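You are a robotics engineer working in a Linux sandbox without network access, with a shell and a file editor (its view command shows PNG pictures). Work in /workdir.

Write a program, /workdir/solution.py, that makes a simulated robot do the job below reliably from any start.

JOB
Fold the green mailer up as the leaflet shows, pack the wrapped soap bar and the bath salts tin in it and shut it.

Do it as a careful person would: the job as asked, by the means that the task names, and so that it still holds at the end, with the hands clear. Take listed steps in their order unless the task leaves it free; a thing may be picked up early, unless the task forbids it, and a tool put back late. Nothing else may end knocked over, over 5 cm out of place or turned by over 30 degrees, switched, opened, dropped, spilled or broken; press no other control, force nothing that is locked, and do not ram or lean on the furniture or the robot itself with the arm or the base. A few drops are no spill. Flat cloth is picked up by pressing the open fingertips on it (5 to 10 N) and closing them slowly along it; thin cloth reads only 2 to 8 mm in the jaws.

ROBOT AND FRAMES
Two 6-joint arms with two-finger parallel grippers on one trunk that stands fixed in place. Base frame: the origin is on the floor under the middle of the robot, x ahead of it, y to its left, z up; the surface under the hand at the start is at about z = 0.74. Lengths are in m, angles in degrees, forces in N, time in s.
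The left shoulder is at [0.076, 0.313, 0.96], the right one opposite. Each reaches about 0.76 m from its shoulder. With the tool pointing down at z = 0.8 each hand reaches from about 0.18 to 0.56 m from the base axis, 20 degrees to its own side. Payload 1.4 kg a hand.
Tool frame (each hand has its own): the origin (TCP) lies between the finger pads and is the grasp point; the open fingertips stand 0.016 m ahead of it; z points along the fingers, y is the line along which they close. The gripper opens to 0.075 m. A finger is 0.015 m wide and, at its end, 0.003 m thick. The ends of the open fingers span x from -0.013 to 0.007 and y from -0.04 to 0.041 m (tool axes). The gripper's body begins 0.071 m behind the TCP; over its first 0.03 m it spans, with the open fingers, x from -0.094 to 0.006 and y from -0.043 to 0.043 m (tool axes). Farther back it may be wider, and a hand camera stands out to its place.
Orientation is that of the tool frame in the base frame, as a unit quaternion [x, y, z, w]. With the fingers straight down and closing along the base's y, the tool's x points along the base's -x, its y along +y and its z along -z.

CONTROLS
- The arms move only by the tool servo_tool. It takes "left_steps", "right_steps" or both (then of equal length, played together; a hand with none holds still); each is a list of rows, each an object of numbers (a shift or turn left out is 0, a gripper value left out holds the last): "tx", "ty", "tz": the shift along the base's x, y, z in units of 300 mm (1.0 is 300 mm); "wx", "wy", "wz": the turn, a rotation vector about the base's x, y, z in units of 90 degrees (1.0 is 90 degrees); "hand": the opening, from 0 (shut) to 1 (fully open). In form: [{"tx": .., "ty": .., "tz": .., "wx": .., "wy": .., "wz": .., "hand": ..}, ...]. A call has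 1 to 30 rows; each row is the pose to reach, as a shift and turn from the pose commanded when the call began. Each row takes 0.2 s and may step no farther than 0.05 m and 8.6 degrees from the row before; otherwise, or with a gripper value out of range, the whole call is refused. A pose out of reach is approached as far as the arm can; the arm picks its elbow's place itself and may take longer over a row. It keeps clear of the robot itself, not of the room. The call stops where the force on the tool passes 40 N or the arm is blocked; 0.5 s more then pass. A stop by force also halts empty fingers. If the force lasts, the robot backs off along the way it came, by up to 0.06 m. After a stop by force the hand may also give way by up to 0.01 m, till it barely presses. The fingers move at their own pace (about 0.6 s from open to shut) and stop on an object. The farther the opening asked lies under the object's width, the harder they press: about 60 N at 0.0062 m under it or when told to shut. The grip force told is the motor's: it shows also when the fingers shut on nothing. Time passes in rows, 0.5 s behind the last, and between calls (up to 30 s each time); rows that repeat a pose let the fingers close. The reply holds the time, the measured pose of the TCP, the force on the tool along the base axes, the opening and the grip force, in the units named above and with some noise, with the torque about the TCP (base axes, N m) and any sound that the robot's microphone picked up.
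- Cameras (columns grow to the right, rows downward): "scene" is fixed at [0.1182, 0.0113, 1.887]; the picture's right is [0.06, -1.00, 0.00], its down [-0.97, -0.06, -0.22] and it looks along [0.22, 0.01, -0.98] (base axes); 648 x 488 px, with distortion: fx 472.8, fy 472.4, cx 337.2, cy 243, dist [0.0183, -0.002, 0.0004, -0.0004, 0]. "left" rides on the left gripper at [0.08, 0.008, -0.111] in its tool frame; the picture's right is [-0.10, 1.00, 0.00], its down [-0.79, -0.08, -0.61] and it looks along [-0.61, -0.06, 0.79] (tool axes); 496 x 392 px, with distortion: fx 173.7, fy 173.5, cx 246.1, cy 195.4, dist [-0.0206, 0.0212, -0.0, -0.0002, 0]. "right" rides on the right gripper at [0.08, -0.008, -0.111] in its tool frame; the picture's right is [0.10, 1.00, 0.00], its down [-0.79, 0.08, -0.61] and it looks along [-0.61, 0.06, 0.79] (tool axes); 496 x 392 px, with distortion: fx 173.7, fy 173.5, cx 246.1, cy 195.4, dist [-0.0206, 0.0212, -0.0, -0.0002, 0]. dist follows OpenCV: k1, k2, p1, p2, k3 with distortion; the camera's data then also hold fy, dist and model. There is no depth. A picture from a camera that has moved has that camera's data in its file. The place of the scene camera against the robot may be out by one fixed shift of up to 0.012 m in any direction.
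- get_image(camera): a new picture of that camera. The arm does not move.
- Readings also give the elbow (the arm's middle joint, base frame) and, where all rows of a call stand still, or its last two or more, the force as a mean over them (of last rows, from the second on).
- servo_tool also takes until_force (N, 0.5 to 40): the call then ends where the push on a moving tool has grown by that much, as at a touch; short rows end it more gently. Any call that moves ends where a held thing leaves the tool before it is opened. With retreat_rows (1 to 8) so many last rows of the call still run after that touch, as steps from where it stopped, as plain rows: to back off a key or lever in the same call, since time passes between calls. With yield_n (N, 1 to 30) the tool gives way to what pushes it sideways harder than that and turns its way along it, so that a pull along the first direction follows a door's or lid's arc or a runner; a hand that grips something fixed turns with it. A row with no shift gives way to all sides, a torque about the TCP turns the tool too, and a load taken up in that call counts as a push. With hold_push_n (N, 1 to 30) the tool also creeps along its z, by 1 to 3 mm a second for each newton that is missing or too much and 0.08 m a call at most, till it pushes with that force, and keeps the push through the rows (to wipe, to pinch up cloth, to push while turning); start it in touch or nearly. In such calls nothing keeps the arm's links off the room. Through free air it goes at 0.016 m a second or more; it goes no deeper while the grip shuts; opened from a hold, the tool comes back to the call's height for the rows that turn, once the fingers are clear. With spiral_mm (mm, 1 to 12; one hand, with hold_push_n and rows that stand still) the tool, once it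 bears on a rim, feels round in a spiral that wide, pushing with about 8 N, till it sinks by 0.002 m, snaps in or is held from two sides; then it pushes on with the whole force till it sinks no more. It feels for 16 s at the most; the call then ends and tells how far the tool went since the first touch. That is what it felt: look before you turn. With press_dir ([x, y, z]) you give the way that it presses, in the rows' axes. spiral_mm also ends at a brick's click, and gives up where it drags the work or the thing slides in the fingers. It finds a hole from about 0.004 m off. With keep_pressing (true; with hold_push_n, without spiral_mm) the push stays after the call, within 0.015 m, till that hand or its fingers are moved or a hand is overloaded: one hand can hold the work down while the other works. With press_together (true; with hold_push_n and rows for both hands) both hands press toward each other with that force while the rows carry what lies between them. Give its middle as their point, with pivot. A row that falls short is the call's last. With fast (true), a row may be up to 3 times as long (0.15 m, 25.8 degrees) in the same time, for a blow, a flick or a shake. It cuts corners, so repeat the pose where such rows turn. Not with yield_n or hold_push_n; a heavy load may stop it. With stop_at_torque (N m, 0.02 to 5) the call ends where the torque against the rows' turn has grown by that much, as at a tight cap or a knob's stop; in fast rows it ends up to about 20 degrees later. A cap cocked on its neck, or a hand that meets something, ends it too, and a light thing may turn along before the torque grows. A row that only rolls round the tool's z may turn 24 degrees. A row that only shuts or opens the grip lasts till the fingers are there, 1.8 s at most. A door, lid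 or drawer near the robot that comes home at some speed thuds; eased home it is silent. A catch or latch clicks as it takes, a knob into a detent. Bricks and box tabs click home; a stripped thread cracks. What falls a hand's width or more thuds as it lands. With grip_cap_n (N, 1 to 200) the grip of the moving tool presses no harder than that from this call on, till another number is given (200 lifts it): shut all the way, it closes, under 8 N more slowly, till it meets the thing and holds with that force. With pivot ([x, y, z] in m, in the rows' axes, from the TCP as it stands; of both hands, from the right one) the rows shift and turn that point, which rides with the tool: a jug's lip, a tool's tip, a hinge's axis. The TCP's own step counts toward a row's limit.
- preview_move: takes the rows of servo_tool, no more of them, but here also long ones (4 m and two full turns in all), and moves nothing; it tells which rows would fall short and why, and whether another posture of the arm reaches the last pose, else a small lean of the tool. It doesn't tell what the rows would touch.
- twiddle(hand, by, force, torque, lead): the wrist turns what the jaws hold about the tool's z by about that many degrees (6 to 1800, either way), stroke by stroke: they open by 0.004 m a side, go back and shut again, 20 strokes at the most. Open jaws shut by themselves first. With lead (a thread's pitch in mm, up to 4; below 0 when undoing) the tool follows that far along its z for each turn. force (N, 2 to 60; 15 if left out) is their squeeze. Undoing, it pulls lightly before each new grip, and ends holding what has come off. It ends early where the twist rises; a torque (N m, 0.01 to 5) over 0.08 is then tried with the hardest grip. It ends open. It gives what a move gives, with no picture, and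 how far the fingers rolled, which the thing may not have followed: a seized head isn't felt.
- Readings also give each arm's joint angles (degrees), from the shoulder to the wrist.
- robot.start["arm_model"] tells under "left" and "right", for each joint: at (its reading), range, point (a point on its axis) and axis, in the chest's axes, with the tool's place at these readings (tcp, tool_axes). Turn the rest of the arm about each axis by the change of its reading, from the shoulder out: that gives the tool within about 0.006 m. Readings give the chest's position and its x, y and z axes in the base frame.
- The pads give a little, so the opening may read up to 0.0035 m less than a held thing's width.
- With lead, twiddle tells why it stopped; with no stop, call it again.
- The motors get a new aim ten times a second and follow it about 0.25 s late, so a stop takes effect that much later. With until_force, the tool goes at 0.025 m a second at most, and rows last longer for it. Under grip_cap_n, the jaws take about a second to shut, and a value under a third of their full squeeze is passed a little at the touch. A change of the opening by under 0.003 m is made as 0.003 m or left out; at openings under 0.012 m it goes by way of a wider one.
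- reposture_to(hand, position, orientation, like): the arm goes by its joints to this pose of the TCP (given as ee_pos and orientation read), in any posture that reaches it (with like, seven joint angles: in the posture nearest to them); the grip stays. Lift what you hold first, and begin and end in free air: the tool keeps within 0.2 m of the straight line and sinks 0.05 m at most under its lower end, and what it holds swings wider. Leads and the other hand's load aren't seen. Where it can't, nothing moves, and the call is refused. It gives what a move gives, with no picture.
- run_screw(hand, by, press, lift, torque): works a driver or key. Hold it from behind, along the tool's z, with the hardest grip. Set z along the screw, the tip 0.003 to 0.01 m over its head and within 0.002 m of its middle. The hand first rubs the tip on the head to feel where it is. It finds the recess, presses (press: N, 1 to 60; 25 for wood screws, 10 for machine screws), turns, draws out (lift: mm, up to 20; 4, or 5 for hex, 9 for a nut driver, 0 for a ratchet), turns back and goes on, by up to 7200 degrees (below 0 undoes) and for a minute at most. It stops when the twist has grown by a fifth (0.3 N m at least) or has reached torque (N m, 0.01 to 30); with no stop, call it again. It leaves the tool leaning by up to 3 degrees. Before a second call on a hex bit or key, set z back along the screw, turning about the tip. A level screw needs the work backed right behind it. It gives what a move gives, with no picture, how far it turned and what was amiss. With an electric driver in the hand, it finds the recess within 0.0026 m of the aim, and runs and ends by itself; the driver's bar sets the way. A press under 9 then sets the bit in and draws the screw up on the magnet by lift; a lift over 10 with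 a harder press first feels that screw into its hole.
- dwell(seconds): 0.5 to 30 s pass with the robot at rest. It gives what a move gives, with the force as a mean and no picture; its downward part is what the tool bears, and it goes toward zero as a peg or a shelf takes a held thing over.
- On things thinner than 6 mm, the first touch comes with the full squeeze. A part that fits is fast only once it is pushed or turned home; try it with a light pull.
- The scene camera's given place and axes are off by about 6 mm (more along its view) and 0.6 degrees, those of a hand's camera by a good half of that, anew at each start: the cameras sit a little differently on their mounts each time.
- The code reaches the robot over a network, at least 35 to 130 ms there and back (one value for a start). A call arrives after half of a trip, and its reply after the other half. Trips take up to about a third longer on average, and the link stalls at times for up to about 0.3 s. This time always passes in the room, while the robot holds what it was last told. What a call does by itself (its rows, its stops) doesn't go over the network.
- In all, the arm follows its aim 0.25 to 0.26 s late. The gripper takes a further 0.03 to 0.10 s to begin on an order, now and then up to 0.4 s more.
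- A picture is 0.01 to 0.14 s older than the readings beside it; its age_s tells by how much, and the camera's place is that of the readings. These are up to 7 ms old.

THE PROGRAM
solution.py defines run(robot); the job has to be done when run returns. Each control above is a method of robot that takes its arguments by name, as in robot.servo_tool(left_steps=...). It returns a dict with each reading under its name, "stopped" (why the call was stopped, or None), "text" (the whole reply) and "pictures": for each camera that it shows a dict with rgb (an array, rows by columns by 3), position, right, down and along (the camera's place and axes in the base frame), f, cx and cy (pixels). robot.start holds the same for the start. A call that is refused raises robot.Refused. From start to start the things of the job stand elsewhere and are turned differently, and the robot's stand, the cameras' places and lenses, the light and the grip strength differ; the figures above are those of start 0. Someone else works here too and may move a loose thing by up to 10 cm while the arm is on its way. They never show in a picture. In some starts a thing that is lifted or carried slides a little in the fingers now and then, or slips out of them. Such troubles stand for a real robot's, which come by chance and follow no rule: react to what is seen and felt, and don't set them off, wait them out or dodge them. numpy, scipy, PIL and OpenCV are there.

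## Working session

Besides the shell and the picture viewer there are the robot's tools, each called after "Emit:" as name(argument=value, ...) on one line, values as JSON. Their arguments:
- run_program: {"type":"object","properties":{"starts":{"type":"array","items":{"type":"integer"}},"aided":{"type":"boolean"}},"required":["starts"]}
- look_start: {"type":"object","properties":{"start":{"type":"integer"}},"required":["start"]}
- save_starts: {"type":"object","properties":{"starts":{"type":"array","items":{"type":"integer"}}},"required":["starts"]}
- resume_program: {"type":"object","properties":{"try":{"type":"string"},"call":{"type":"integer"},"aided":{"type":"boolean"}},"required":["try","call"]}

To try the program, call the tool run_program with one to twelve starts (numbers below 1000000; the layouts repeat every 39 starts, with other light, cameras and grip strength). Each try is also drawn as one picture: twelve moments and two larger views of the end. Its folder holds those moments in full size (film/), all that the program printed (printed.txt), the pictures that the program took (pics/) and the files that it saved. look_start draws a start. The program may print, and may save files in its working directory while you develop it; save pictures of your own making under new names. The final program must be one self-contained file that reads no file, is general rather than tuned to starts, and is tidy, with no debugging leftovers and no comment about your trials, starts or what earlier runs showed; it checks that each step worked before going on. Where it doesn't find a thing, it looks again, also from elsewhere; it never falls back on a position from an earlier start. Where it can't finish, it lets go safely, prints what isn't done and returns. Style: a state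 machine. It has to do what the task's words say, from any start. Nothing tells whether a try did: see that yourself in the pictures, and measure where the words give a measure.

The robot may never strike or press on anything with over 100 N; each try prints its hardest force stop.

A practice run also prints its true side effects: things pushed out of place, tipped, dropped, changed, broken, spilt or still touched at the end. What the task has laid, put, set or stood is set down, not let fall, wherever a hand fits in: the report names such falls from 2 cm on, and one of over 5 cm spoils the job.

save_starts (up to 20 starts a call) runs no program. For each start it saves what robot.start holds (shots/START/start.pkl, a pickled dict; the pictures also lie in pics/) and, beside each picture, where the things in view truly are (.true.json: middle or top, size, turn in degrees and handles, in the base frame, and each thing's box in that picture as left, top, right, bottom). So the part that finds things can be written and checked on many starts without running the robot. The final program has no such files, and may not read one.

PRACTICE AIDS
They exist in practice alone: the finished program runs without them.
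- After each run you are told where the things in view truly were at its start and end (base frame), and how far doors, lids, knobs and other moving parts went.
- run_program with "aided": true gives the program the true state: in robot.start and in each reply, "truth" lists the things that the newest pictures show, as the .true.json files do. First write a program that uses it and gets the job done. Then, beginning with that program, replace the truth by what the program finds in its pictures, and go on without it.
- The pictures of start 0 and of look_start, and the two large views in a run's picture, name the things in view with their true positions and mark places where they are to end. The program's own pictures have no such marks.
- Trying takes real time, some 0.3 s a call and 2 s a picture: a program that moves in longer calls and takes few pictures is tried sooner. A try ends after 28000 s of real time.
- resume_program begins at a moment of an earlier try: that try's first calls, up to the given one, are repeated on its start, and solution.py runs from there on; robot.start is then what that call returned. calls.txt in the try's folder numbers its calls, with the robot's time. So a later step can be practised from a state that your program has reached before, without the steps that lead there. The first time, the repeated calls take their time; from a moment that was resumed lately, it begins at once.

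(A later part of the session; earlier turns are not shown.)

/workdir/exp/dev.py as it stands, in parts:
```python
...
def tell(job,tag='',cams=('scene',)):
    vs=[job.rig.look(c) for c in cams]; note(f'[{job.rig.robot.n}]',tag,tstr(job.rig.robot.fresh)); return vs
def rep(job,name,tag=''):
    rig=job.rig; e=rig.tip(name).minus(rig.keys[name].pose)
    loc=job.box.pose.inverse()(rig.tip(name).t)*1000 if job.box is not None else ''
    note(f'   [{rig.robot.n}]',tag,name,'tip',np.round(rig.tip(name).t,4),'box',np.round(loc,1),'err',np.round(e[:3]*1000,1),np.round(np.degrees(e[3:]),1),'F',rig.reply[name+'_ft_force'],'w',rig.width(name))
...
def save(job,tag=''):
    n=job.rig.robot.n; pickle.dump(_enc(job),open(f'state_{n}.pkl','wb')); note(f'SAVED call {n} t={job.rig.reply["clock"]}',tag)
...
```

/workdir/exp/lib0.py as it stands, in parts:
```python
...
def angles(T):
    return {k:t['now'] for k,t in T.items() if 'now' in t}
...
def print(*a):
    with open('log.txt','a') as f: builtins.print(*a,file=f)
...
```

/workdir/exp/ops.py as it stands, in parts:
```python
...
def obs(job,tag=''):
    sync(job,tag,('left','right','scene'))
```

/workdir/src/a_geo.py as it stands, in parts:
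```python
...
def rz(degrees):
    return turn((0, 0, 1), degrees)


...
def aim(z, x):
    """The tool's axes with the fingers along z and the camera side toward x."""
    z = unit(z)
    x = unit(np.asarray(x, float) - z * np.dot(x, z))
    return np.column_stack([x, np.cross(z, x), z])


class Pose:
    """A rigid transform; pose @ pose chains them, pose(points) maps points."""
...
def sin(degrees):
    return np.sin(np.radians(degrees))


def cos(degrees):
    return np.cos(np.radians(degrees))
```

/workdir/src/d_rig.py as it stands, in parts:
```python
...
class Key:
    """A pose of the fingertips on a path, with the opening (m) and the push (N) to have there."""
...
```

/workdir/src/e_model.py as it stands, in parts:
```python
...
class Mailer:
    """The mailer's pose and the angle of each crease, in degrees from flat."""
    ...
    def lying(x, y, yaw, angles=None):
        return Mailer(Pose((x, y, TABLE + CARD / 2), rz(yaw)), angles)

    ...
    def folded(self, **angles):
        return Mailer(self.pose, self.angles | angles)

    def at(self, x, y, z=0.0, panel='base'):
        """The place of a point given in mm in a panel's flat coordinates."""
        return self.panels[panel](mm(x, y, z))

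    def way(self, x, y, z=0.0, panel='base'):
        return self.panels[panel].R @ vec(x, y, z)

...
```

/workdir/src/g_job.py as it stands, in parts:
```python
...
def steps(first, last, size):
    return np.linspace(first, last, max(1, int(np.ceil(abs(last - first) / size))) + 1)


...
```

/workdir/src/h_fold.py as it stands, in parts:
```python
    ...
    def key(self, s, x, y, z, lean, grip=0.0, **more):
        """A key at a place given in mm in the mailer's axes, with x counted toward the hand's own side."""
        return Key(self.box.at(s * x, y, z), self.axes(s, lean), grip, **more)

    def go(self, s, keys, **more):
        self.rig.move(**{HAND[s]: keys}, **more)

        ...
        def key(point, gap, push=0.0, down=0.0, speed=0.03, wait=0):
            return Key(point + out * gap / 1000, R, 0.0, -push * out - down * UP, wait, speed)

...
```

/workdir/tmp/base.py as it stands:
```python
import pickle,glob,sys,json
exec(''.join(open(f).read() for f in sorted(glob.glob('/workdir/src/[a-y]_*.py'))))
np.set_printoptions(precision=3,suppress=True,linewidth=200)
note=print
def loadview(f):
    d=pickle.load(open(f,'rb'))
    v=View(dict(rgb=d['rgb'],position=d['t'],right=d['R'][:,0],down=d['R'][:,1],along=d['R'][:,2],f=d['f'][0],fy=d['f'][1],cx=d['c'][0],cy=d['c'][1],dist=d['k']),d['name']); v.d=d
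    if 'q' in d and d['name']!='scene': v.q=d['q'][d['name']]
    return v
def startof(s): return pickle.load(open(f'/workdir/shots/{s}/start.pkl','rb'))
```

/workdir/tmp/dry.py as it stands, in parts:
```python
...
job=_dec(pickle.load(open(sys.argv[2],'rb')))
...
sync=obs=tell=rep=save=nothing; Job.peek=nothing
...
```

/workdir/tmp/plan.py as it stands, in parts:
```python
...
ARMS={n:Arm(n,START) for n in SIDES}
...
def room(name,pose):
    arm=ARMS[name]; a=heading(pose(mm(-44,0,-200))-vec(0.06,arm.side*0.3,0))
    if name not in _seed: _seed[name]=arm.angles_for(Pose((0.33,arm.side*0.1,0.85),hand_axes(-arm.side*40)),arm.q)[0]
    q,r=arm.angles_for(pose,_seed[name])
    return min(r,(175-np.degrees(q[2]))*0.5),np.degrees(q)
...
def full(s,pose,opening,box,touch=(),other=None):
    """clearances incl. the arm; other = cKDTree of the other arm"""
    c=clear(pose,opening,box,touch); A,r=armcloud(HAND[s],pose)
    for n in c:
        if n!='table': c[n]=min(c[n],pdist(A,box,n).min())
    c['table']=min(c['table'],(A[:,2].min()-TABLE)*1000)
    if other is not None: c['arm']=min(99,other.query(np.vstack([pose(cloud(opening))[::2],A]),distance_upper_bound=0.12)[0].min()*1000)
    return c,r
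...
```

```bash
cd /workdir && cat src/f_see.py exp/dev.py exp/ops.py mk.py lg last && cat exp/e40.py exp/e32.py
```

```text
# ---------------------------------------------------------------- seeing the mailer

GREEN, NOT_GREEN = 0.10, 0.07          # greenness of the board at least, and of the room at most


def outline_matches(view, mailer, reach):
    """Finds the green outline within reach pixels of where the model has it.

    Gives the rim points that were found, their places in the picture and the outward normals there.
    """
    points, ways = mailer.rim()
    uv = view.project(points)
    along = view.project(points + ways * 1e-3) - uv
    normals = along[:, ::-1] * vec(1, -1) / (np.linalg.norm(along, axis=1)[:, None] + 1e-9)
    mask = mailer.silhouette(view).astype(np.float32)
    outer, inner = sample(mask, np.stack([uv + 3 * normals, uv - 3 * normals]))
    normals[outer > inner] *= -1
    seen = np.flatnonzero((np.abs(outer - inner) > 0.9) & view.inside(uv, 4))
    if not len(seen):
        return seen, uv[seen], normals[seen]
    uv, normals = uv[seen], normals[seen]
    s, k = np.arange(-reach - 3, reach + 3.01, 0.5), 6
    line = uv[:, None] + normals[:, None] * s[None, :, None]
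    green, colour = sample(view.green, line), sample(view.colour, line)
    edge = (green[:, :-2 * k] > GREEN) & (green[:, 2 * k:] < NOT_GREEN) & \
        (colour[:, 2 * k:, 1] > 0.8 * colour[:, :-2 * k, 1])
    score = edge * (green[:, k - 2:-k - 2] - green[:, k + 2:-k + 2]) * np.exp(-0.5 * (s[k:-k] / reach) ** 2)
    best, rows = score.argmax(1), np.arange(len(seen))
    found = score[rows, best] > 0.02
    window = colour[rows[:, None], best[:, None] + np.arange(2 * k + 1)]
    step = window[:, 0] - window[:, -1]
    share = np.einsum('nkc,nc->nk', window - window[:, -1:], step) / ((step * step).sum(1)[:, None] + 1e-6)
    offset = s[best] + (np.clip(share, -0.2, 1.2).sum(1) - 0.5) * 0.5
    return seen[found], (uv + normals * offset[:, None])[found], normals[found]


def search_blank(views):
    """The flat blank's place on the table, from its green shape, and how well that fits (1 is perfect)."""
    cell, x0, y0, size = 0.005, -0.15, -0.7, 280
    X, Y = np.meshgrid(x0 + cell * np.arange(size), y0 + cell * np.arange(size), indexing='ij')
    grid = np.stack([X, Y, np.full_like(X, TABLE)], -1)
    votes, counts = np.zeros((2, size, size), np.float32)
    for view in views:
        uv = view.project(grid)
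        green, light = sample(view.green, uv), sample(view.soft[..., 1], uv)
        known = view.inside(uv) & ((green > GREEN) | (light > 0.6 * np.median(view.soft[..., 1])))
        votes += known * np.where(green > GREEN, 1.0, -0.6)
        counts += known
    evidence = (votes / np.maximum(counts, 1)).astype(np.float32)
    best, half = (-1.0,), 68
    for yaw in range(-180, 180, 4):
        shape = np.zeros((2 * half + 1,) * 2, np.float32)
        for outline in OUTLINE.values():
            cells = (outline @ rz(yaw).T)[:, 1::-1] / cell + half
            cv2.fillPoly(shape, [np.round(cells * 16).astype(np.int32)], 1, shift=4)
        pattern = 2 * shape - cv2.dilate(shape, np.ones((9, 9)))
        score = cv2.matchTemplate(evidence, pattern, cv2.TM_CCORR) / shape.sum()
        i, j = np.unravel_index(score.argmax(), score.shape)
        best = max(best, (float(score[i, j]), x0 + (i + half) * cell, y0 + (j + half) * cell, yaw))
    return Mailer.lying(*best[1:]), best[0]


def locate_camera(view, mailer, reaches=(24, 16, 10, 5, 3, 3)):
    """Fits the view's pose to the mailer.  Gives the weight matrix of that fit, or None for a poor one."""
    prior, x = view.pose, np.zeros(6)
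    for reach in reaches:
        chosen, uv, normals = outline_matches(view, mailer, reach)
        points = mailer.rim(chosen)[0]

        def misfit(x):
            return np.r_[((view.project(points, prior.nudged(x)) - uv) * normals).sum(1), x / np.repeat([0.02, 0.1], 3)]

        fit = least_squares(misfit, x, loss='cauchy', f_scale=reach / 5, x_scale=0.01, max_nfev=15)
        x = fit.x
        view.pose = prior.nudged(x)
    if (np.abs(fit.fun[:-6]) < 0.8).sum() < 90:
        view.pose = prior
        return None
    return fit.jac.T @ fit.jac


FINGER_MARK = mm(6.3, 0, 15.2)          # midway between the two places where the fingers look 3 mm thick


def fingertips(views, mount):
    """Where the middle between the open fingertips lies in the camera's axes, or None if they are not made out."""
    step = 0.25
    Y, Z = np.meshgrid(np.arange(-60, 60, step), np.arange(36, -4, -step))
    uv = views[0].lens(mount.inverse()(np.stack([np.full_like(Y, 6.0), Y, Z], -1) / 1000))
    found = []
    for view in views:
        light, rays = sample(view.colour[..., 1], uv), []
        for side in (-1, 1):
            columns = np.abs(Y[0] - side * 39) < 17
            patch, y = light[:, columns], Y[0, columns]
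            around = np.r_[patch[:120, :12].ravel(), patch[:120, -12:].ravel(), patch[:20].ravel()]
            ground, finger = np.median(around), np.percentile(patch[-50:], 15)
            dark = (ground - patch) / max(ground - finger, 1)
            dark = dark * cv2.dilate((dark > 0.5).astype(np.uint8), np.ones((21, 21)))
            widths = dark.sum(1) * step
            thin = np.flatnonzero(widths[:-10] < 3.0)
            if len(thin) and around.std() < 0.25 * (ground - finger):
                row = thin.max()
                band = dark[row:row + 8].sum(0)
                z = np.interp(3.0, widths[row:row + 2], Z[row:row + 2, 0])
                ray = mm(6, band @ y / (band.sum() + 1e-9), z) - mount.t
                rays.append(ray / ray[2])
        if len(rays) == 2:
            found.append(mount.R.T @ (rays[0] + rays[1]) / 2 * 0.078 / (rays[1][1] - rays[0][1]))
    return np.median(found, axis=0) if len(found) > 1 else None


def calibrate(rig, blank, views):
    """Fits both arms' errors and the blank's place to hand pictures of the flat blank.  Gives the blank."""
    marks = {name: fingertips([v for v in views if v.name == name], rig.arms[name].told_mount) for name in SIDES}
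    spread = np.r_[np.radians([1.2, 1.0, 1.0, 1.5, 1.5, 1.5]), [0.004] * 3, np.radians([0.5] * 3), np.radians([0.3] * 4)]
    floor = np.diag(np.r_[[0.0006] * 3, np.radians([0.15] * 3)] ** 2)
    shots = []
    for view in views:
        weight = locate_camera(view, blank)
        if weight is not None:
            whiten = np.linalg.inv(np.linalg.cholesky(np.linalg.inv(weight) * 1.5 + floor))
            shots.append((view, blank.pose.inverse() @ view.pose, whiten))
    if min(sum(view.name == name for view, _, _ in shots) for name in SIDES) < 4:
        raise Trouble('too few good pictures of the blank')

    def unpack(x):
        return blank.pose.nudged(np.r_[x[:2] * 0.03, 0, 0, 0, x[2] * 0.1]), \
            {'left': x[3:19] * spread, 'right': x[19:] * spread}

    def misfit(x):
        pose, errors = unpack(x)
        out = [x]
        for view, relative, whiten in shots:
            camera = rig.arms[view.name].camera_pose(view.q, view.lag, errors[view.name])
            out.append(whiten @ camera.minus(pose @ relative))
        for name, mark in marks.items():
            if mark is not None:
                out.append((rig.arms[name].mount(errors[name])(mark) - FINGER_MARK) / 0.0004)
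        return np.concatenate(out)

    fit = least_squares(misfit, np.zeros(35), loss='soft_l1', f_scale=2.0, max_nfev=25)
    pose, errors = unpack(fit.x)
    for name, arm in rig.arms.items():
        arm.errors = errors[name]
        arm.tip_in_camera = arm.mount(arm.errors).inverse() @ TIP
        rig.keys[name] = rig.here(name)
    for view in views:
        view.pose = rig.arms[view.name].camera_pose(view.q, view.lag)
    note('calibrated', len(shots), 'rms', np.sqrt((fit.fun[35:] ** 2).mean()), marks, fit.x)
    return Mailer(pose)


import pickle, builtins, base64, time, zlib
np.set_printoptions(precision=4, suppress=True, linewidth=220)
def note(*a):
    with open('log.txt','a') as f: builtins.print(*a,file=f)
TNAME={'front wall':'front','back wall':'back','lid':'lid','tuck flap':'tuck'}
for _s,_n in (('right','R'),('left','L')):
    for _a,_b in (('outer wall','outer'),('wall top','top'),('inner wall','inner'),('front ear','earF'),('back ear','earB'),('lid wing','wing')): TNAME[f'{_s} {_a}']=_b+_n
class Spy:
    """dev: counts calls, keeps the truth"""
    def __init__(s,robot,start=None,n=0): s.r=robot; s.start=start or robot.start; s.n=n; s.truth={}; s.fresh={}; s.Refused=robot.Refused
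    def __getattr__(s,k):
        if k.startswith('__') or k=='r': raise AttributeError(k)
        def f(**kw):
            out=getattr(s.r,k)(**kw); s.n+=1
            if k=='servo_tool':
                s.fresh={}
                for l in out['text'].split('\n'):
                    if not l.startswith(('clock','left_','right_','chest','left joints','right joints')): note('   TEXT',s.n,l)
            for t in out.get('truth',[]) if k=='get_image' else []:
                n=t['name'].replace('green mailer ',''); n=TNAME.get(n,n); s.truth[n]=t; s.fresh[n]=t
            return out
        return f
    def __getstate__(s): return {k:v for k,v in s.__dict__.items() if k not in('r','Refused')}
    def __setstate__(s,d): s.__dict__.update(d)
def tstr(T):
    m=T.get('green mailer'); s=f"M {m['centre']} yaw {m['yaw']} tilt {m['tilt']} " if m else ''
    return s+' '.join(f"{k}={T[k]['now']:.0f}" for k in NAMES if k in T and abs(T[k]['now'])>=0.5)
def tell(job,tag='',cams=('scene',)):
    vs=[job.rig.look(c) for c in cams]; note(f'[{job.rig.robot.n}]',tag,tstr(job.rig.robot.fresh)); return vs
def rep(job,name,tag=''):
    rig=job.rig; e=rig.tip(name).minus(rig.keys[name].pose)
    loc=job.box.pose.inverse()(rig.tip(name).t)*1000 if job.box is not None else ''
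    note(f'   [{rig.robot.n}]',tag,name,'tip',np.round(rig.tip(name).t,4),'box',np.round(loc,1),'err',np.round(e[:3]*1000,1),np.round(np.degrees(e[3:]),1),'F',rig.reply[name+'_ft_force'],'w',rig.width(name))
def true_box(job):
    T=job.rig.robot.truth; m=T['green mailer']
    return Mailer.lying(*m['centre'][:2],m['yaw'],{k:T[k]['now'] for k in NAMES[1:] if k in T})
def _enc(o):
    if type(o).__name__ in ('Pose','Arm','Rig','Key','Mailer','Job','Spy','Edge','Thing'):
        return {'__cls__':type(o).__name__,'d':{k:_enc(v) for k,v in (o.__getstate__() if isinstance(o,Spy) else o.__dict__).items() if k not in('start','views')}}
    if isinstance(o,dict): return {k:_enc(v) for k,v in o.items() if k not in('pictures',)}
    if isinstance(o,(list,tuple)): return type(o)(_enc(v) for v in o)
    return o
def _dec(o):
    if isinstance(o,dict) and '__cls__' in o:
        c=globals()[o['__cls__']]; x=c.__new__(c); x.__dict__.update({k:_dec(v) for k,v in o['d'].items()}); return x
    if isinstance(o,dict): return {k:_dec(v) for k,v in o.items()}
    if isinstance(o,(list,tuple)): return type(o)(_dec(v) for v in o)
    return o
def save(job,tag=''):
    n=job.rig.robot.n; pickle.dump(_enc(job),open(f'state_{n}.pkl','wb')); note(f'SAVED call {n} t={job.rig.reply["clock"]}',tag)
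def begin(robot):
    if STATE is None: return Job(Spy(robot))
    job=_dec(pickle.loads(zlib.decompress(base64.b64decode(STATE)))); job.rig.robot.r=robot; job.rig.robot.Refused=robot.Refused; return job
_look=Rig.look
def _look2(self,name):
    v=_look(self,name); n=self.robot.n
    pickle.dump(dict(name=name,rgb=v.rgb,t=v.pose.t,R=v.pose.R,f=v.f,c=v.c,k=v.k,truth=dict(self.robot.fresh),tips={h:(self.tip(h).t,self.tip(h).R,self.width(h)) for h in SIDES},q={h:self.arms[h].q for h in SIDES}),open(f'view_{n:04d}_{name}.pkl','wb'))
    return v
Rig.look=_look2
def run(robot):
    job=begin(robot)
    try: main(job)
    except Exception:
        import traceback; note(traceback.format_exc())
    save(job,'end')
def true_pose(job):
    T=job.rig.robot.truth; m=T['green mailer']; F=job.rig.robot.fresh
    yaw=m['yaw']
    ax=[(F[k]['pivot'],mm(*p,0)) for k,p in (('outerL',(-90.8,0)),('outerR',(90.8,0))) if k in F]
    if len(ax)==2: yaw=(yaw+yaw+wrap(heading(np.subtract(ax[1][0],ax[0][0]))-yaw))/2
    return Mailer.lying(*m['centre'][:2],yaw).pose
def sync(job,tag='',cams=('scene',)):
    """dev: the box from the truth"""
    vs=tell(job,tag,cams); T=job.rig.robot.truth
    if not hasattr(job,'shift'): job.shift=job.box.pose@true_pose(job).inverse()
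    job.box=Mailer(job.shift@true_pose(job),{k:T[k]['now'] for k in NAMES[1:] if k in T}); return vs
def _peek(job,s,tag):
    tell(job,tag,(HAND[s],)); rep(job,HAND[s])
Job.peek=_peek
def obs(job,tag=''):
    sync(job,tag,('left','right','scene'))
#!/usr/bin/env python3
"""mk.py exp.py [state.pkl] : builds a development solution.py"""
import sys,glob,base64,zlib,os
src=''.join(open(f).read() for f in sorted(glob.glob('/workdir/src/[a-y]_*.py')))
st='None' if len(sys.argv)<3 else repr(base64.b64encode(zlib.compress(open(sys.argv[2],'rb').read())).decode())
ops=open('/workdir/exp/ops.py').read() if os.path.exists('/workdir/exp/ops.py') else ''
open('/workdir/solution.py','w').write(src+open('/workdir/exp/dev.py').read()+f'\nSTATE={st}\n'+ops+open(sys.argv[1]).read())
compile(open('/workdir/solution.py').read(),'solution.py','exec')
#!/bin/bash
# lg [n]: logs of the last run(s)
for d in $(ls -d /workdir/runs/* | grep "$(ls -d /workdir/runs/* | tail -1 | sed 's/_start.*//')"); do echo "== $d"; cat $d/log.txt | cut -c1-${1:-230}; done
#!/bin/bash
# last cols scale [glob] : montage of the last run's pictures
d=$(ls -d /workdir/runs/* | tail -1)
python3 /workdir/tmp/mont.py /workdir/tmp/m.png $1 $2 $(ls $d/pics/${3:-*}.png | tail -${4:-12})
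def main(job):
    rig=job.rig; s=1; sync(job)
    K=lambda x,y,z,l,**k: job.key(s,x,y,z,l,**k); L=lambda x,y,z,l,**k: job.key(-s,x,y,z,l,**k); P=(28,28,90)
    for i in range(1 if 'DRY' in globals() else 4):
        job.tip_up(s,'wingR',(104,215.6),(0.345,0.938),(8,25,70),[dict(back=a/4,lid=a) for a in (20,35,50)],5); obs(job,'lid up')
        if job.box.angles['lid']>11: break
    else: return
    save(job); b=job.box; l0=b.angles['lid']
    A=(52,22,0)
    job.go(s,[K(140,236,90,(35,20,20)),K(105,244,14,A),K(100,244,7,A,speed=0.04),K(64,246,7,A,speed=0.04)]); save(job)
    def C(back,lid,depth,l,push):
        m=b.folded(back=back,lid=lid); return Key(m.at(s*62,240,-depth,'lid'),job.axes(s,l),0.0,push*m.way(0,0,1,'lid'))
    job.go(s,[C(2,l0+2,16,(55,20,0),0.3),C(15,28,14,(60,10,0),0.5),C(35,33,12,(64,-4,0),0.7),C(55,35,8,(62,-16,0),0.8)],speed=0.07); tell(job,'upright',('left','right')); rep(job,'right')
    job.go(s,[K(62,104,100,(60,-18,0),push=b.way(0,-0.8,-0.8)),K(64,100,50,(56,-20,0),push=b.way(0,-1.5,-1.5))],speed=0.06); tell(job,'at wall',('left','right')); rep(job,'right'); save(job)
    job.box=b.folded(back=0,lid=0); leans={60:(56,-20,0),110:(48,-12,0)}
    job.press_over(s,'back',(s*64,109),leans,55,165)
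    obs(job,'back'); save(job)
    job.box=job.box.folded(back=80,lid=-15) if 'DRY' in globals() else job.box
    job.go(s,[K(190,120,130,(45,0,0)),job.ready(s)])
    job.pin(-s,-12,14,(30,4,90),16,job.let_up(-s)); obs(job,'pinned C'); save(job)
def main(job):
    rig=job.rig; sync(job,'',('right',)); s=1; X=45; N=3.0
    rest=job.box.angles['front']; b=job.box
    leans={10:(14,4,90),40:(18,12,90),90:(24,20,90),130:(28,25,90)}
    def ln(a): return [np.interp(a,list(leans),c) for c in np.transpose(list(leans.values()))]
    def key(a,gap,push=0,down=0,lift=0.0,speed=0.04,**k):
        bent=b.folded(front=a); p=bent.at(s*X,-117.6,0,'front')+b.way(0,-1,0)*gap/1000+(lift-0.008)*UP
        return Key(p,job.axes(s,ln(a)),0.0,push*b.way(0,1,0)-down*UP,speed=speed,**k)
    job.go(s,[key(rest,10,lift=0.02,speed=0.08),key(rest,10),key(rest,10,0,1),key(rest,2,N,1),key(rest,2,N,0)]); rep(job,'right','in')
    job.go(s,[key(a,2,N) for a in steps(rest,40,5)]); job.peek(s,'40')
    job.go(s,[key(a,2,np.interp(a,[40,60],[N,2])) for a in steps(44,60,5)]); job.peek(s,'60'); save(job)
    job.go(s,[job.on_face(s,'front',(s*X,-106),leans,a,rest) for a in (70,80,90)]); job.peek(s,'90')
    job.press_over(s,'front',(s*X,-106),leans,90,160)
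    obs(job,'front'); save(job)
```

```bash
cd /workdir && cat tmp/dry.py tmp/plan.py; ls runs | tail -20
```

```text
"""dry.py exp.py state.pkl : runs main(job) without the robot; prints reach room and clearances per move"""
exec(open('/workdir/tmp/plan.py').read())
src=open('/workdir/exp/dev.py').read()
exec(src[:src.index('_look=Rig.look')].replace("def note(*a):\n    with open('log.txt','a') as f: builtins.print(*a,file=f)","note=print"))
DRY=True
job=_dec(pickle.load(open(sys.argv[2],'rb')))
for n in SIDES: ARMS[n]=job.rig.arms[n]
def nothing(*a,**k): return None
sync=obs=tell=rep=save=nothing; Job.peek=nothing
def arm_points(name,q,opening):
    arm=job.rig.arms[name]; _,P,A=arm.chain(q+arm.errors[:6])
    fore=unit(P[2]-P[3]); n=np.cross(A[3],fore); n*=np.sign(n[2]); el=P[2]+0.06*n-0.06*fore
    C=np.array(_cyl(P[4],P[4]-0.06*A[4],0.031)+_cyl(P[3]-0.036*A[3],P[3]+0.036*A[3],0.031)+_cyl(P[3],P[4],0.028)+_cyl(P[3],el,0.032)+_cyl(el,P[2],0.045)+_cyl(P[2]-0.05*A[2],P[2]+0.05*A[2],0.035)+_cyl(P[2],P[1],0.035))
    return arm.tip_pose(q)(cloud(opening)),C
cmd={n:(job.rig.arms[n].q+job.rig.arms[n].give(job.rig.arms[n].q,job.rig.keys[n].push),job.rig.width(n)) for n in SIDES}
T=[0.0]
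def move(self,speed=0.15,settle=1,squeeze=None,**paths):
    paths={n:p if isinstance(p,list) else [p] for n,p in paths.items()}; rows=self.rows(paths,speed)
    N=len(next(iter(rows.values()))); T[0]+=0.2*(N+settle)+0.6; worst={n:{} for n in paths}; rm={n:(99,0) for n in paths}; gap=(99,0)
    for i in range(N):
        for n in paths:
            arm=self.arms[n]; pose,g,push=rows[n][i]; arm.q,r=arm.angles_for(pose,arm.q); rm[n]=min(rm[n],(r,i))
            cmd[n]=(arm.q+arm.give(arm.q,push),cmd[n][1] if g is None else g); self.reply[n+'_width']=cmd[n][1]
            if job.box is not None:
                H,C=arm_points(n,arm.q,cmd[n][1]); P=np.vstack([H[cloud(cmd[n][1])[:,2]<-TIPZ],C])
                for k in NAMES[1:]:
                    if job.box.panels[k](OUTLINE[k])[:,2].max()>TABLE+0.004: worst[n][k]=min(worst[n].get(k,(99,0)),(pdist(P,job.box,k).min(),i))
                worst[n]['table']=min(worst[n].get('table',(99,0)),((P[:,2].min()-TABLE)*1000,i))
        if i%2==0 or i==N-1:
            A,B=(np.vstack(arm_points(n,*cmd[n]))[::2] for n in SIDES)
            gap=min(gap,(cKDTree(A).query(B,distance_upper_bound=0.1)[0].min()*1000,i))
    for n,p in paths.items():
        self.keys[n]=p[-1]; f=sys._getframe(1)
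        while f.f_code.co_name in('go','<lambda>'): f=f.f_back
        print(f'{f.f_code.co_name}:{f.f_lineno} {n[0]} rows {N} room {rm[n][0]:.0f}@{rm[n][1]}'+(' !!!' if rm[n][0]<3 else ''),f'arm {gap[0]:.0f}@{gap[1]}'+(' !!!' if gap[0]<30 else '') if gap[0]<60 else '',' '.join(f'{k}{v[0]:.0f}@{v[1]}' for k,v in sorted(worst[n].items(),key=lambda kv:kv[1]) if v[0]<8))
TIPZ=0.022
Rig.move=move; Rig.trim=nothing; Rig.look=nothing
exec(open('/workdir/exp/ops.py').read().replace('Job.peek=_peek','').replace('def obs(','def _obs('))
exec(compile(open(sys.argv[1]).read(),sys.argv[1],'exec'))
main(job); print('time',round(T[0]))
exec(open('/workdir/tmp/base.py').read())
import itertools
from scipy.spatial import cKDTree
START=startof(8)
ARMS={n:Arm(n,START) for n in SIDES}
HAND={-1:'left',1:'right'}
_cl={}
def cloud(opening=0.0):
    k=round(opening*1000)
    if k in _cl: return _cl[k]
    P=[]; g=k/2
    for z in np.r_[0:24:3,24:72:4]:
        x0=np.interp(z,[0,20,40,52,62,72],[-7,-26,-47,-64,-94,-94]); th=np.interp(z,[0,20,40,55,72],[2.5,8,15,24,24])
        for s in (-1,1):
            for x in np.linspace(x0,6,max(3,int((6-x0)/5))): P+=[(x,s*(g+th),-z)]+([(x,s*g,-z)] if k>4 else [])
            for y in np.linspace(0,th,max(2,int(th/5))): P+=[(x0,s*(g+y),-z),(6,s*(g+y),-z)]
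    for z in (72,80,88,97):
        w=max(44,g+24) if z<81 else 44
        for x in np.linspace(-94,6,18): P+=[(x,w,-z),(x,-w,-z)]
        for y in np.linspace(-w,w,16): P+=[(-94,y,-z),(6,y,-z)]
    for x in np.linspace(-94,6,12):
        for y in np.linspace(-44,44,10): P+=[(x,y,-72)]
    for z in range(100,230,8):
        r=30 if z<160 else 40
        for a in range(0,360,20): P.append((-44+r*cos(a),r*sin(a),-z))
    for z in (105,112,120):
        for y in (-20,-10,0,10,20): P.append((-94,y,-z))
    for x in range(-14,70,6): P.append((x,0,-133))
    for d in itertools.product((-1,0,1),repeat=3):
        if any(d): P.append(tuple(vec(82,0,-131)+17*unit(d)))
    _cl[k]=np.array(P)/1000; return _cl[k]
def polydist(P,Q):
    """distance of 2d points to polygon (0 inside)"""
    A=Q[:,:2]; B=np.roll(A,-1,0); d=B-A; w=P[:,None,:]-A[None]
    t=np.clip((w*d).sum(-1)/(d*d).sum(-1),0,1); dist=np.linalg.norm(w-t[...,None]*d,axis=-1).min(1)
    c=((A[:,1]>P[:,None,1])!=(B[:,1]>P[:,None,1]))&(w[...,0]<d[:,0]*w[...,1]/(d[:,1]+1e-15))
    return np.where(c.sum(1)%2==1,0,dist)
_GR={}
for _n in NAMES:
    Q=OUTLINE[_n]; lo=Q[:,:2].min(0)-0.06; hi=Q[:,:2].max(0)+0.06
    X,Y=np.meshgrid(np.arange(lo[0],hi[0],0.001),np.arange(lo[1],hi[1],0.001),indexing='ij')
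    _GR[_n]=(lo,polydist(np.c_[X.ravel(),Y.ravel()],Q).reshape(X.shape))
def pdist(P,box,n):
    L=box.panels[n].inverse()(P); lo,G=_GR[n]; ij=np.clip(np.round((L[:,:2]-lo)*1000).astype(int),0,np.array(G.shape)-1)
    return np.hypot(G[ij[:,0],ij[:,1]],L[:,2])*1000-1
def clear(pose,opening,box,touch=(),others=(),tipzone=-1):
    """dict of clearances in mm; panels in touch are only checked against the hand beyond the tip zone"""
    C=cloud(opening); P=pose(C); far=C[:,2]<-tipzone; out={}
    for n in NAMES:
        if n=='base' or (abs(box.panels[n].R[2,2]-1)<1e-4 and box.panels[n](OUTLINE[n][0])[2]<TABLE+0.002): continue
        D=pdist(P,box,n); out[n]=D.min() if n not in touch or D.min()<1.5 else D[C[:,2]<-0.022].min()+3
    out["table"]=(P[C[:,2]<-0.02,2].min()-TABLE-0.002)*1000
    for tree in others: out['hand']=tree.query(P[::3],distance_upper_bound=0.1)[0].min()*1000-12
    return out
def tree(pose,opening=0): return cKDTree(pose(cloud(opening)))
def lean(box,s,side=0,front=0,twist=0):
    return box.pose.R@rx(front)@ry(s*side)@rz(s*twist)@aim((0,0,-1),(0,-1,0))
_seed={}
def room(name,pose):
    arm=ARMS[name]; a=heading(pose(mm(-44,0,-200))-vec(0.06,arm.side*0.3,0))
    if name not in _seed: _seed[name]=arm.angles_for(Pose((0.33,arm.side*0.1,0.85),hand_axes(-arm.side*40)),arm.q)[0]
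    q,r=arm.angles_for(pose,_seed[name])
    return min(r,(175-np.degrees(q[2]))*0.5),np.degrees(q)
def search(s,path,grid,others=(),top=8,need=None,test=None):
    """path: list of (point, opening, box, touch); the same orientation all along"""
    res=[]
    for o in itertools.product(*grid):
        worst=(99,'')
        if test and not test(lean(path[0][2],s,*o)): continue
        for p,g,b,touch in path:
            c=clear(Pose(p,lean(b,s,*o)),g,b,touch,others); n=min(c,key=c.get); worst=min(worst,(c[n],n))
            if worst[0]<1: break
        if worst[0]<1: continue
        r=min(room(HAND[s],Pose(p+vec(dx,0,0),lean(b,s,*o)))[0] for p,g,b,touch in (path[0],path[len(path)//2],path[-1]) for dx in (-0.012,0.012))
        if r>2: res.append((min(worst[0],r*1.5,20)+0.02*(min(worst[0],40)+min(r,30)),o,round(worst[0],1),worst[1],round(r,1)))
    res.sort(reverse=True)
    for r in res[:top]: print('  ',r[1:])
    if not res: print('   none')
    return res
def draw(items,fn='/workdir/tmp/m.png',sc=1.1):
    """items: list of (box,[(pose,opening)])"""
    rows=[]
    for box,hands in items:
        ims=[]
        for ax,org in (((0,1),(230,300)),((0,2),(230,330)),((1,2),(230,330))):
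            im=np.full((int(400*sc),int(460*sc),3),255,np.uint8)
            def uv(P):
                L=box.pose.inverse()(P)*1000; return np.round(np.c_[org[0]+L[:,ax[0]],org[1]-(100 if ax==(0,1) else 0)-L[:,ax[1]]]*sc).astype(np.int32)
            for n in NAMES: cv2.polylines(im,[uv(box.panels[n](OUTLINE[n]))],True,(0,130,0),1,cv2.LINE_AA)
            for (pose,g),c in zip(hands,((0,0,200),(200,0,0),(0,160,220),(200,0,200))):
                for p in uv(pose(cloud(g))): cv2.circle(im,tuple(map(int,p)),1,c,-1)
            ims.append(im)
        rows.append(np.hstack(ims))
    cv2.imwrite(fn,np.vstack(rows))
B0=Mailer.lying(0.36,0,-90)
def ori(frames,a):
    F=np.array(frames,float); return [np.interp(a,F[:,0],F[:,k]) for k in (1,2,3)]
def check(s,fn,frames,angs,others=(),verbose=True):
    """fn(a)->(point,opening,box,touch)"""
    out=[]; 
    for a in angs:
        p,g,b,touch=fn(a); pose=Pose(p,lean(b,s,*ori(frames,a)))
        c=clear(pose,g,b,touch,others); n=min(c,key=c.get); r=min(room(HAND[s],Pose(p+vec(dx,0,0),pose.R))[0] for dx in (-0.01,0.01))
        out.append((a,round(c[n]),n,round(r)))
    if verbose: print(frames,' '.join(f'{a}:{c}{n}/{r}' for a,c,n,r in out))
    return out
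def optimise(s,fn,frames,angs,others=(),iters=300,cap=14):
    rng=np.random.default_rng(0)
    def score(F):
        o=check(s,fn,F,angs,others,False); v=np.array([min(c,r*1.2,cap) for a,c,n,r in o]); A=np.array(F,float)
        return v.min()+0.5*v.mean()-0.01*np.abs(np.diff(A[:,1:],axis=0)).sum()
    best=score(frames); F=np.array(frames)
    for i in range(iters):
        G=F.copy(); k=rng.integers(len(F)); d=rng.integers(-2,3,3)*5*(1+(i%5==0)); 
        if i%3==0: G[:,1:]+=d
        else: G[k,1:]+=d
        sc=score(G.tolist())
        if sc>best: best,F=sc,G
    check(s,fn,[tuple(f) for f in F.tolist()],angs,others); return F
def _cyl(a,b,r,n=12):
    u=unit(b-a); e=unit(np.cross(u,(0.3,0.5,0.8))); f=np.cross(u,e); L=np.linalg.norm(b-a)
    P=[a+u*t+r*(e*cos(k)+f*sin(k)) for t in np.linspace(0,L,max(2,int(L/0.015))) for k in range(0,360,360//n)]
    return P+[c+0.5*r*(e*cos(k)+f*sin(k)) for c in (a,b) for k in range(0,360,60)]
def armcloud(name,pose):
    r,q=room(name,pose); _,P,A=ARMS[name].chain(np.radians(q))
    fore=unit(P[2]-P[3]); n=np.cross(A[3],fore); n*=np.sign(n[2]); el=P[2]+0.06*n-0.06*fore
    return np.array(_cyl(P[4],P[4]-0.06*A[4],0.031)+_cyl(P[3]-0.036*A[3],P[3]+0.036*A[3],0.031)+_cyl(P[3],P[4],0.028)+_cyl(P[3],el,0.032)+_cyl(el,P[2],0.045)+_cyl(P[2]-0.05*A[2],P[2]+0.05*A[2],0.035)+_cyl(P[2],P[1],0.035)),r
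def whole(s,pose,opening=0):
    A,r=armcloud(HAND[s],pose); return np.vstack([pose(cloud(opening)),A]),r
def full(s,pose,opening,box,touch=(),other=None):
    """clearances incl. the arm; other = cKDTree of the other arm"""
    c=clear(pose,opening,box,touch); A,r=armcloud(HAND[s],pose)
    for n in c:
        if n!='table': c[n]=min(c[n],pdist(A,box,n).min())
    c['table']=min(c['table'],(A[:,2].min()-TABLE)*1000)
    if other is not None: c['arm']=min(99,other.query(np.vstack([pose(cloud(opening))[::2],A]),distance_upper_bound=0.12)[0].min()*1000)
    return c,r
def wtree(s,pose,opening=0): return cKDTree(whole(s,pose,opening)[0])
def short(c,r,lim=25): return f"r{r:.0f} "+','.join(f'{k}{v:.0f}' for k,v in sorted(c.items(),key=lambda kv:kv[1]) if v<lim or k=='arm')
def pushed(s,pose,force):
    """the commanded pose for a push"""
    arm=ARMS[HAND[s]]; q=np.radians(room(HAND[s],pose)[1]); return arm.tip_pose(q+arm.give(q,np.array(force,float)))
036_start8
037_start8
038_start8
039_start8
040_start8
041_start8
042_start8
043_start8
044_start8
045_start8
046_start8
047_start8
048_start8
049_start8
050_start8
051_start8
052_start8
053_start8
054_start8
055_start8
```

View /workdir/start0/pics/000_scene.png

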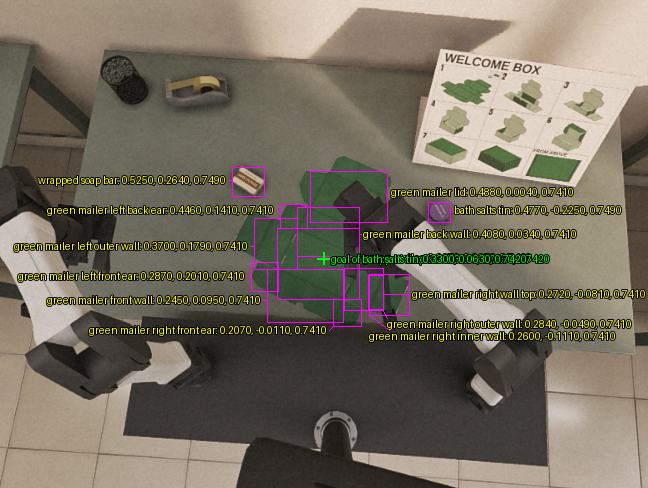

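```bash
cd /workdir && cat > exp/e41.py <<'E'
def main(job):
    rig=job.rig; s=1; sync(job); b=job.box; l0=b.angles['lid']; W='wingR'
    def G(back,lid,wing,grip,F=0.0,low=0,out=0,roll=0,gam=0,**k):
        m=b.folded(back=back,lid=lid,**{W:wing})
        R=aim(m.way(-s*cos(gam),sin(gam),0,W),m.way(0,1,0,W))@rz(s*roll)
        return Key(m.at(s*(94+out),200,-low,W),R,grip,F*m.way(0,0,1,'back'),**k)
    a=l0*0.7
    job.go(s,[job.key(s,190,190,110,(50,15,-100),0.04) if 0 else G(0,l0,36,0.04,low=0,out=110,roll=a),G(0,l0,36,0.04,low=13,out=55,roll=a,speed=0.08),G(0,l0,36,0.04,low=13,out=0,roll=a,speed=0.05)]); tell(job,'fork',('right',)); rep(job,'right')
    job.go(s,[G(3,l0+6,34,0.02,low=5,roll=a/3,speed=0.04),G(5,l0+10,32,0.006,speed=0.04)]); 
    job.go(s,[G(5,l0+10,32,0.0,wait=5)],squeeze=40); tell(job,'gripped',('right','left')); rep(job,'right'); save(job)
    job.go(s,[G(a,l0+12,30,0.0,0.8) for a in steps(10,60,10)],speed=0.08); tell(job,'60',('right','left')); rep(job,'right')
    job.go(s,[G(a,l0+12-(a-60)*(l0+62)/90,28,0.0,2.0) for a in steps(68,150,10)],speed=0.08); tell(job,'150',('right','left')); rep(job,'right'); save(job)
    job.go(s,[G(a,-50+(150-a)*0.45,np.interp(a,[80,150],[10,28]),0.0,np.interp(a,[80,150],[0,2])) for a in steps(145,80,10)],speed=0.08); tell(job,'80',('right','left')); rep(job,'right')
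    job.go(s,[G(80,-18,10,0.03,wait=3),G(80,-18,14,0.03,out=70)]); obs(job,'free'); save(job)
E
python3 tmp/dry.py exp/e41.py runs/055_start8/state_76.pkl; cat runs/055_start8/log.txt | cut -c1-200 | head -30
```

```text
main:8 r rows 25 room -90@13 !!!  wingR-1@24
main:9 r rows 10 room -90@0 !!!  wingR-1@0
main:10 r rows 6 room -90@0 !!!  
main:11 r rows 12 room -90@0 !!!  table-6@11
main:12 r rows 10 room -90@0 !!!  table-43@2 earFR-1@2
main:13 r rows 15 room -90@0 !!!  table2@4
main:14 r rows 7 room -90@0 !!!  
time 23
[64]  M [0.368, 0.005, 0.741] yaw -93.0 tilt 0 front=15
[70] lid up M [0.368, 0.005, 0.741] yaw -93.0 tilt 0 front=15 lid=2
[76] lid up M [0.368, 0.005, 0.741] yaw -93.0 tilt 0 front=15 lid=23 wingR=0
SAVED call 76 t=109.1 
SAVED call 77 t=114.2 
[80] upright M [0.368, 0.005, 0.741] yaw -93.0 tilt 0 front=15 back=19 lid=77 tuck=2 wingR=0
   [80]  right tip [ 0.4607 -0.0733  0.9103] box [ 64.2 101.  169.3] err [ 1.3 -2.2 -3.5] [-0.2  0.2 -0.4] F [7.0, -1.6, -2.3] w 0.0
[83] at wall M [0.368, 0.005, 0.741] yaw -93.0 tilt 0 front=15 back=6 lid=112 tuck=1 wingR=0
   [83]  right tip [ 0.4562 -0.0743  0.79  ] box [65.4 96.7 49. ] err [-3.4 -1.2 -1. ] [ 0.4  1.2 -0.2] F [-5.7, 0.3, 2.8] w 0.0
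SAVED call 83 t=122.1 
[88] pressed back 165 M [0.368, 0.005, 0.741] yaw -93.0 tilt 0 front=15 back=26 lid=151 tuck=-38 wingR=-15
   [88]  right tip [ 0.3714 -0.0639  0.7712] box [60.9 11.3 30.2] err [ 8.9  2.5 24.7] [ 4.5 -0.3 -0.6] F [1.3, -6.3, 14.9] w 0.0
[92] back M [0.368, 0.005, 0.741] yaw -93.0 tilt 0 front=15 back=10 lid=101 tuck=-18
SAVED call 92 t=132.8 
[97] pinned C M [0.366, 0.006, 0.741] yaw -93.0 tilt 0 front=15 back=10 lid=88 wingR=-1 wingL=-4
SAVED call 97 t=139.8 
SAVED call 97 t=139.8 end
```

```bash
cd /workdir && cat > tmp/p1.py <<'E'
exec(open('/workdir/tmp/plan.py').read())
print(np.degrees(ARMS['right'].range).round())
b=Mailer.lying(0.365,0,-90); s=1; W='wingR'
for back,lid in ((0,23),(5,35),(30,35),(60,35),(90,10),(150,-50)):
  print(back,lid)
  for cam in (1,-1):
    for om in (20,35,50):
      o=[]
      for gam in (-30,-15,0,15,30,45):
        m=b.folded(back=back,lid=lid,wingR=om)
        R=aim(m.way(-s*cos(gam),sin(gam),0,W),m.way(0,cam,0,W)); p=Pose(m.at(s*94,200,0,W),R)
        r,q=room('right',p); c,_=full(s,p,0.002,m,(W,))
        o.append(f"{gam}:r{r:.0f}/t{c['table']:.0f}")
      print('  cam',cam,'om',om,' '.join(o))
E
python3 tmp/p1.py
```

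```text
[[-148.  173.]
 [ -88.  118.]
 [   2.  175.]
 [ -88.   88.]
 [   2.  178.]
 [-118.  118.]]
0 23
  cam 1 om 20 -30:r-90/t13 -15:r-90/t-2 0:r-90/t-17 15:r-20/t-32 30:r-6/t-44 45:r-20/t-56
  cam 1 om 35 -30:r-90/t42 -15:r-90/t25 0:r-90/t5 15:r-90/t-15 30:r-20/t-34 45:r-14/t-50
  cam 1 om 50 -30:r-90/t50 -15:r-90/t45 0:r-90/t27 15:r-90/t2 30:r-29/t-22 45:r-25/t-44
  cam -1 om 20 -30:r-90/t29 -15:r-90/t24 0:r20/t17 15:r26/t8 30:r11/t-12 45:r-10/t-30
  cam -1 om 35 -30:r-90/t43 -15:r12/t41 0:r36/t39 15:r38/t30 30:r27/t6 45:r1/t-20
  cam -1 om 50 -30:r-90/t50 -15:r32/t49 0:r48/t46 15:r37/t42 30:r29/t20 45:r12/t-12
5 35
  cam 1 om 20 -30:r-16/t28 -15:r-90/t7 0:r-90/t-13 15:r-24/t-30 30:r-22/t-45 45:r-90/t-68
  cam 1 om 35 -30:r-90/t53 -15:r-90/t29 0:r-90/t6 15:r-90/t-16 30:r-25/t-34 45:r-27/t-51
  cam 1 om 50 -30:r-90/t69 -15:r-90/t51 0:r-90/t24 15:r-90/t-2 30:r-90/t-24 45:r-90/t-43
  cam -1 om 20 -30:r-90/t62 -15:r23/t53 0:r21/t25 15:r21/t-2 30:r-10/t-26 45:r-29/t-44
  cam -1 om 35 -30:r13/t69 -15:r38/t66 0:r38/t50 15:r30/t19 30:r2/t-11 45:r-22/t-36
  cam -1 om 50 -30:r30/t75 -15:r47/t72 0:r35/t68 15:r28/t37 30:r12/t2 45:r-15/t-29
30 35
  cam 1 om 20 -30:r-17/t63 -15:r-90/t37 0:r-90/t14 15:r-90/t-51 30:r-90/t-56 45:r-90/t-107
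  cam 1 om 35 -30:r-90/t77 -15:r-90/t49 0:r-90/t24 15:r-90/t4 30:r-90/t-27 45:r-90/t-85
  cam 1 om 50 -30:r-90/t90 -15:r-90/t61 0:r-90/t34 15:r-90/t12 30:r-90/t-12 45:r-90/t-70
  cam -1 om 20 -30:r35/t107 -15:r26/t70 0:r22/t35 15:r-11/t3 30:r-90/t-23 45:r-90/t-42
  cam -1 om 35 -30:r41/t114 -15:r31/t86 0:r24/t49 15:r-3/t14 30:r-90/t-14 45:r-90/t-37
  cam -1 om 50 -30:r37/t117 -15:r28/t99 0:r21/t61 15:r1/t23 30:r-29/t-8 45:r-90/t-33
60 35
  cam 1 om 20 -30:r-17/t80 -15:r-90/t55 0:r-90/t34 15:r-90/t-57 30:r-90/t-157 45:r-90/t-117
  cam 1 om 35 -30:r-90/t78 -15:r-90/t54 0:r-90/t32 15:r-90/t-39 30:r-90/t-281 45:r-90/t-153
  cam 1 om 50 -30:r-90/t76 -15:r-90/t53 0:r-90/t31 15:r-90/t-38 30:r-90/t-118 45:r-90/t-203
  cam -1 om 20 -30:r23/t108 -15:r18/t68 0:r-9/t32 15:r-90/t2 30:r-90/t-21 45:r-90/t-34
  cam -1 om 35 -30:r18/t104 -15:r13/t65 0:r-18/t29 15:r-90/t-0 30:r-90/t-22 45:r-90/t-187
  cam -1 om 50 -30:r15/t102 -15:r10/t62 0:r-25/t26 15:r-90/t-2 30:r-90/t-24 45:r-90/t-299
90 10
  cam 1 om 20 -30:r-17/t82 -15:r-90/t57 0:r-90/t36 15:r-90/t-52 30:r-90/t-159 45:r-90/t-126
  cam 1 om 35 -30:r-90/t78 -15:r-90/t54 0:r-90/t32 15:r-90/t-67 30:r-90/t-231 45:r-90/t-155
  cam 1 om 50 -30:r-90/t75 -15:r-90/t52 0:r-90/t27 15:r-90/t-43 30:r-90/t-118 45:r-90/t-204
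  cam -1 om 20 -30:r17/t111 -15:r12/t71 0:r-22/t36 15:r-90/t8 30:r-90/t-14 45:r-90/t-155
  cam -1 om 35 -30:r12/t104 -15:r8/t65 0:r-90/t30 15:r-90/t3 30:r-90/t-18 45:r-90/t-35
  cam -1 om 50 -30:r10/t99 -15:r-0/t59 0:r-90/t25 15:r-90/t-1 30:r-90/t-21 45:r-90/t-38
150 -50
  cam 1 om 20 -30:r-19/t51 -15:r-90/t26 0:r-90/t5 15:r-90/t-85 30:r-90/t-222 45:r-90/t-172
  cam 1 om 35 -30:r-90/t47 -15:r-90/t23 0:r-90/t1 15:r-90/t-80 30:r-90/t-273 45:r-90/t-206
  cam 1 om 50 -30:r-90/t44 -15:r-90/t-36 0:r-90/t-15 15:r-90/t-111 30:r-90/t-152 45:r-90/t-257
  cam -1 om 20 -30:r9/t80 -15:r6/t40 0:r-90/t5 15:r-90/t-23 30:r-90/t-45 45:r-90/t-57
  cam -1 om 35 -30:r5/t73 -15:r-14/t34 0:r-90/t-1 15:r-90/t-28 30:r-90/t-49 45:r-90/t-74
  cam -1 om 50 -30:r4/t68 -15:r-28/t28 0:r-90/t-6 15:r-90/t-32 30:r-90/t-52 45:r-90/t-281
```

```bash
cd /workdir && cat > exp/e41.py <<'E'
def main(job):
    rig=job.rig; s=1; sync(job); b=job.box; l0=b.angles['lid']; W='wingR'; gam=-18
    def G(back,lid,wing,grip,F=0.0,low=0,out=0,**k):
        m=b.folded(back=back,lid=lid,**{W:wing})
        R=aim(m.way(-s*cos(gam),sin(gam),0,W),m.way(0,-1,0,W))
        return Key(m.at(s*(94+out*cos(gam)),178-out*sin(gam),-low,W),R,grip,F*m.way(0,0,1,'back'),**k)
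    job.go(s,[G(0,l0,42,0.046,low=16,out=90),G(0,l0,42,0.046,low=16,out=45,speed=0.08),G(0,l0,42,0.046,low=16,out=3,speed=0.05)]); tell(job,'fork',('right',)); rep(job,'right')
    job.go(s,[G(3,l0+5,37,0.02,low=5,speed=0.04),G(5,l0+10,30,0.006,speed=0.04)]); 
    job.go(s,[G(5,l0+10,30,0.0,wait=5)],squeeze=40); tell(job,'gripped',('right','left')); rep(job,'right'); save(job)
    job.go(s,[G(a,l0+12,26,0.0,0.8) for a in steps(10,55,10)],speed=0.08); tell(job,'55',('right','left')); rep(job,'right')
    job.go(s,[G(a,l0+67-a,22,0.0,2.0) for a in steps(63,150,10)],speed=0.08); tell(job,'150',('right','left')); rep(job,'right'); save(job)
    job.go(s,[G(a,-60+(150-a)*0.55,np.interp(a,[80,150],[10,22]),0.0,np.interp(a,[80,150],[0,2])) for a in steps(145,80,10)],speed=0.08); tell(job,'80',('right','left')); rep(job,'right')
    job.go(s,[G(80,-22,10,0.03,wait=3),G(80,-22,14,0.03,out=70)]); obs(job,'free'); save(job)
E
python3 tmp/dry.py exp/e41.py runs/055_start8/state_76.pkl
```

```text
main:7 r rows 20 room 22@11  wingR2@19
main:8 r rows 6 room 34@5  wingR-1@0
main:9 r rows 6 room 34@0  
main:10 r rows 12 room 31@1  
main:11 r rows 10 room 15@9  
main:12 r rows 8 room 17@0  
main:13 r rows 7 room 19@1  
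time 19
```

```bash
cd /workdir && ./mk.py exp/e41.py runs/055_start8/state_76.pkl
```

```text
(no output)
```

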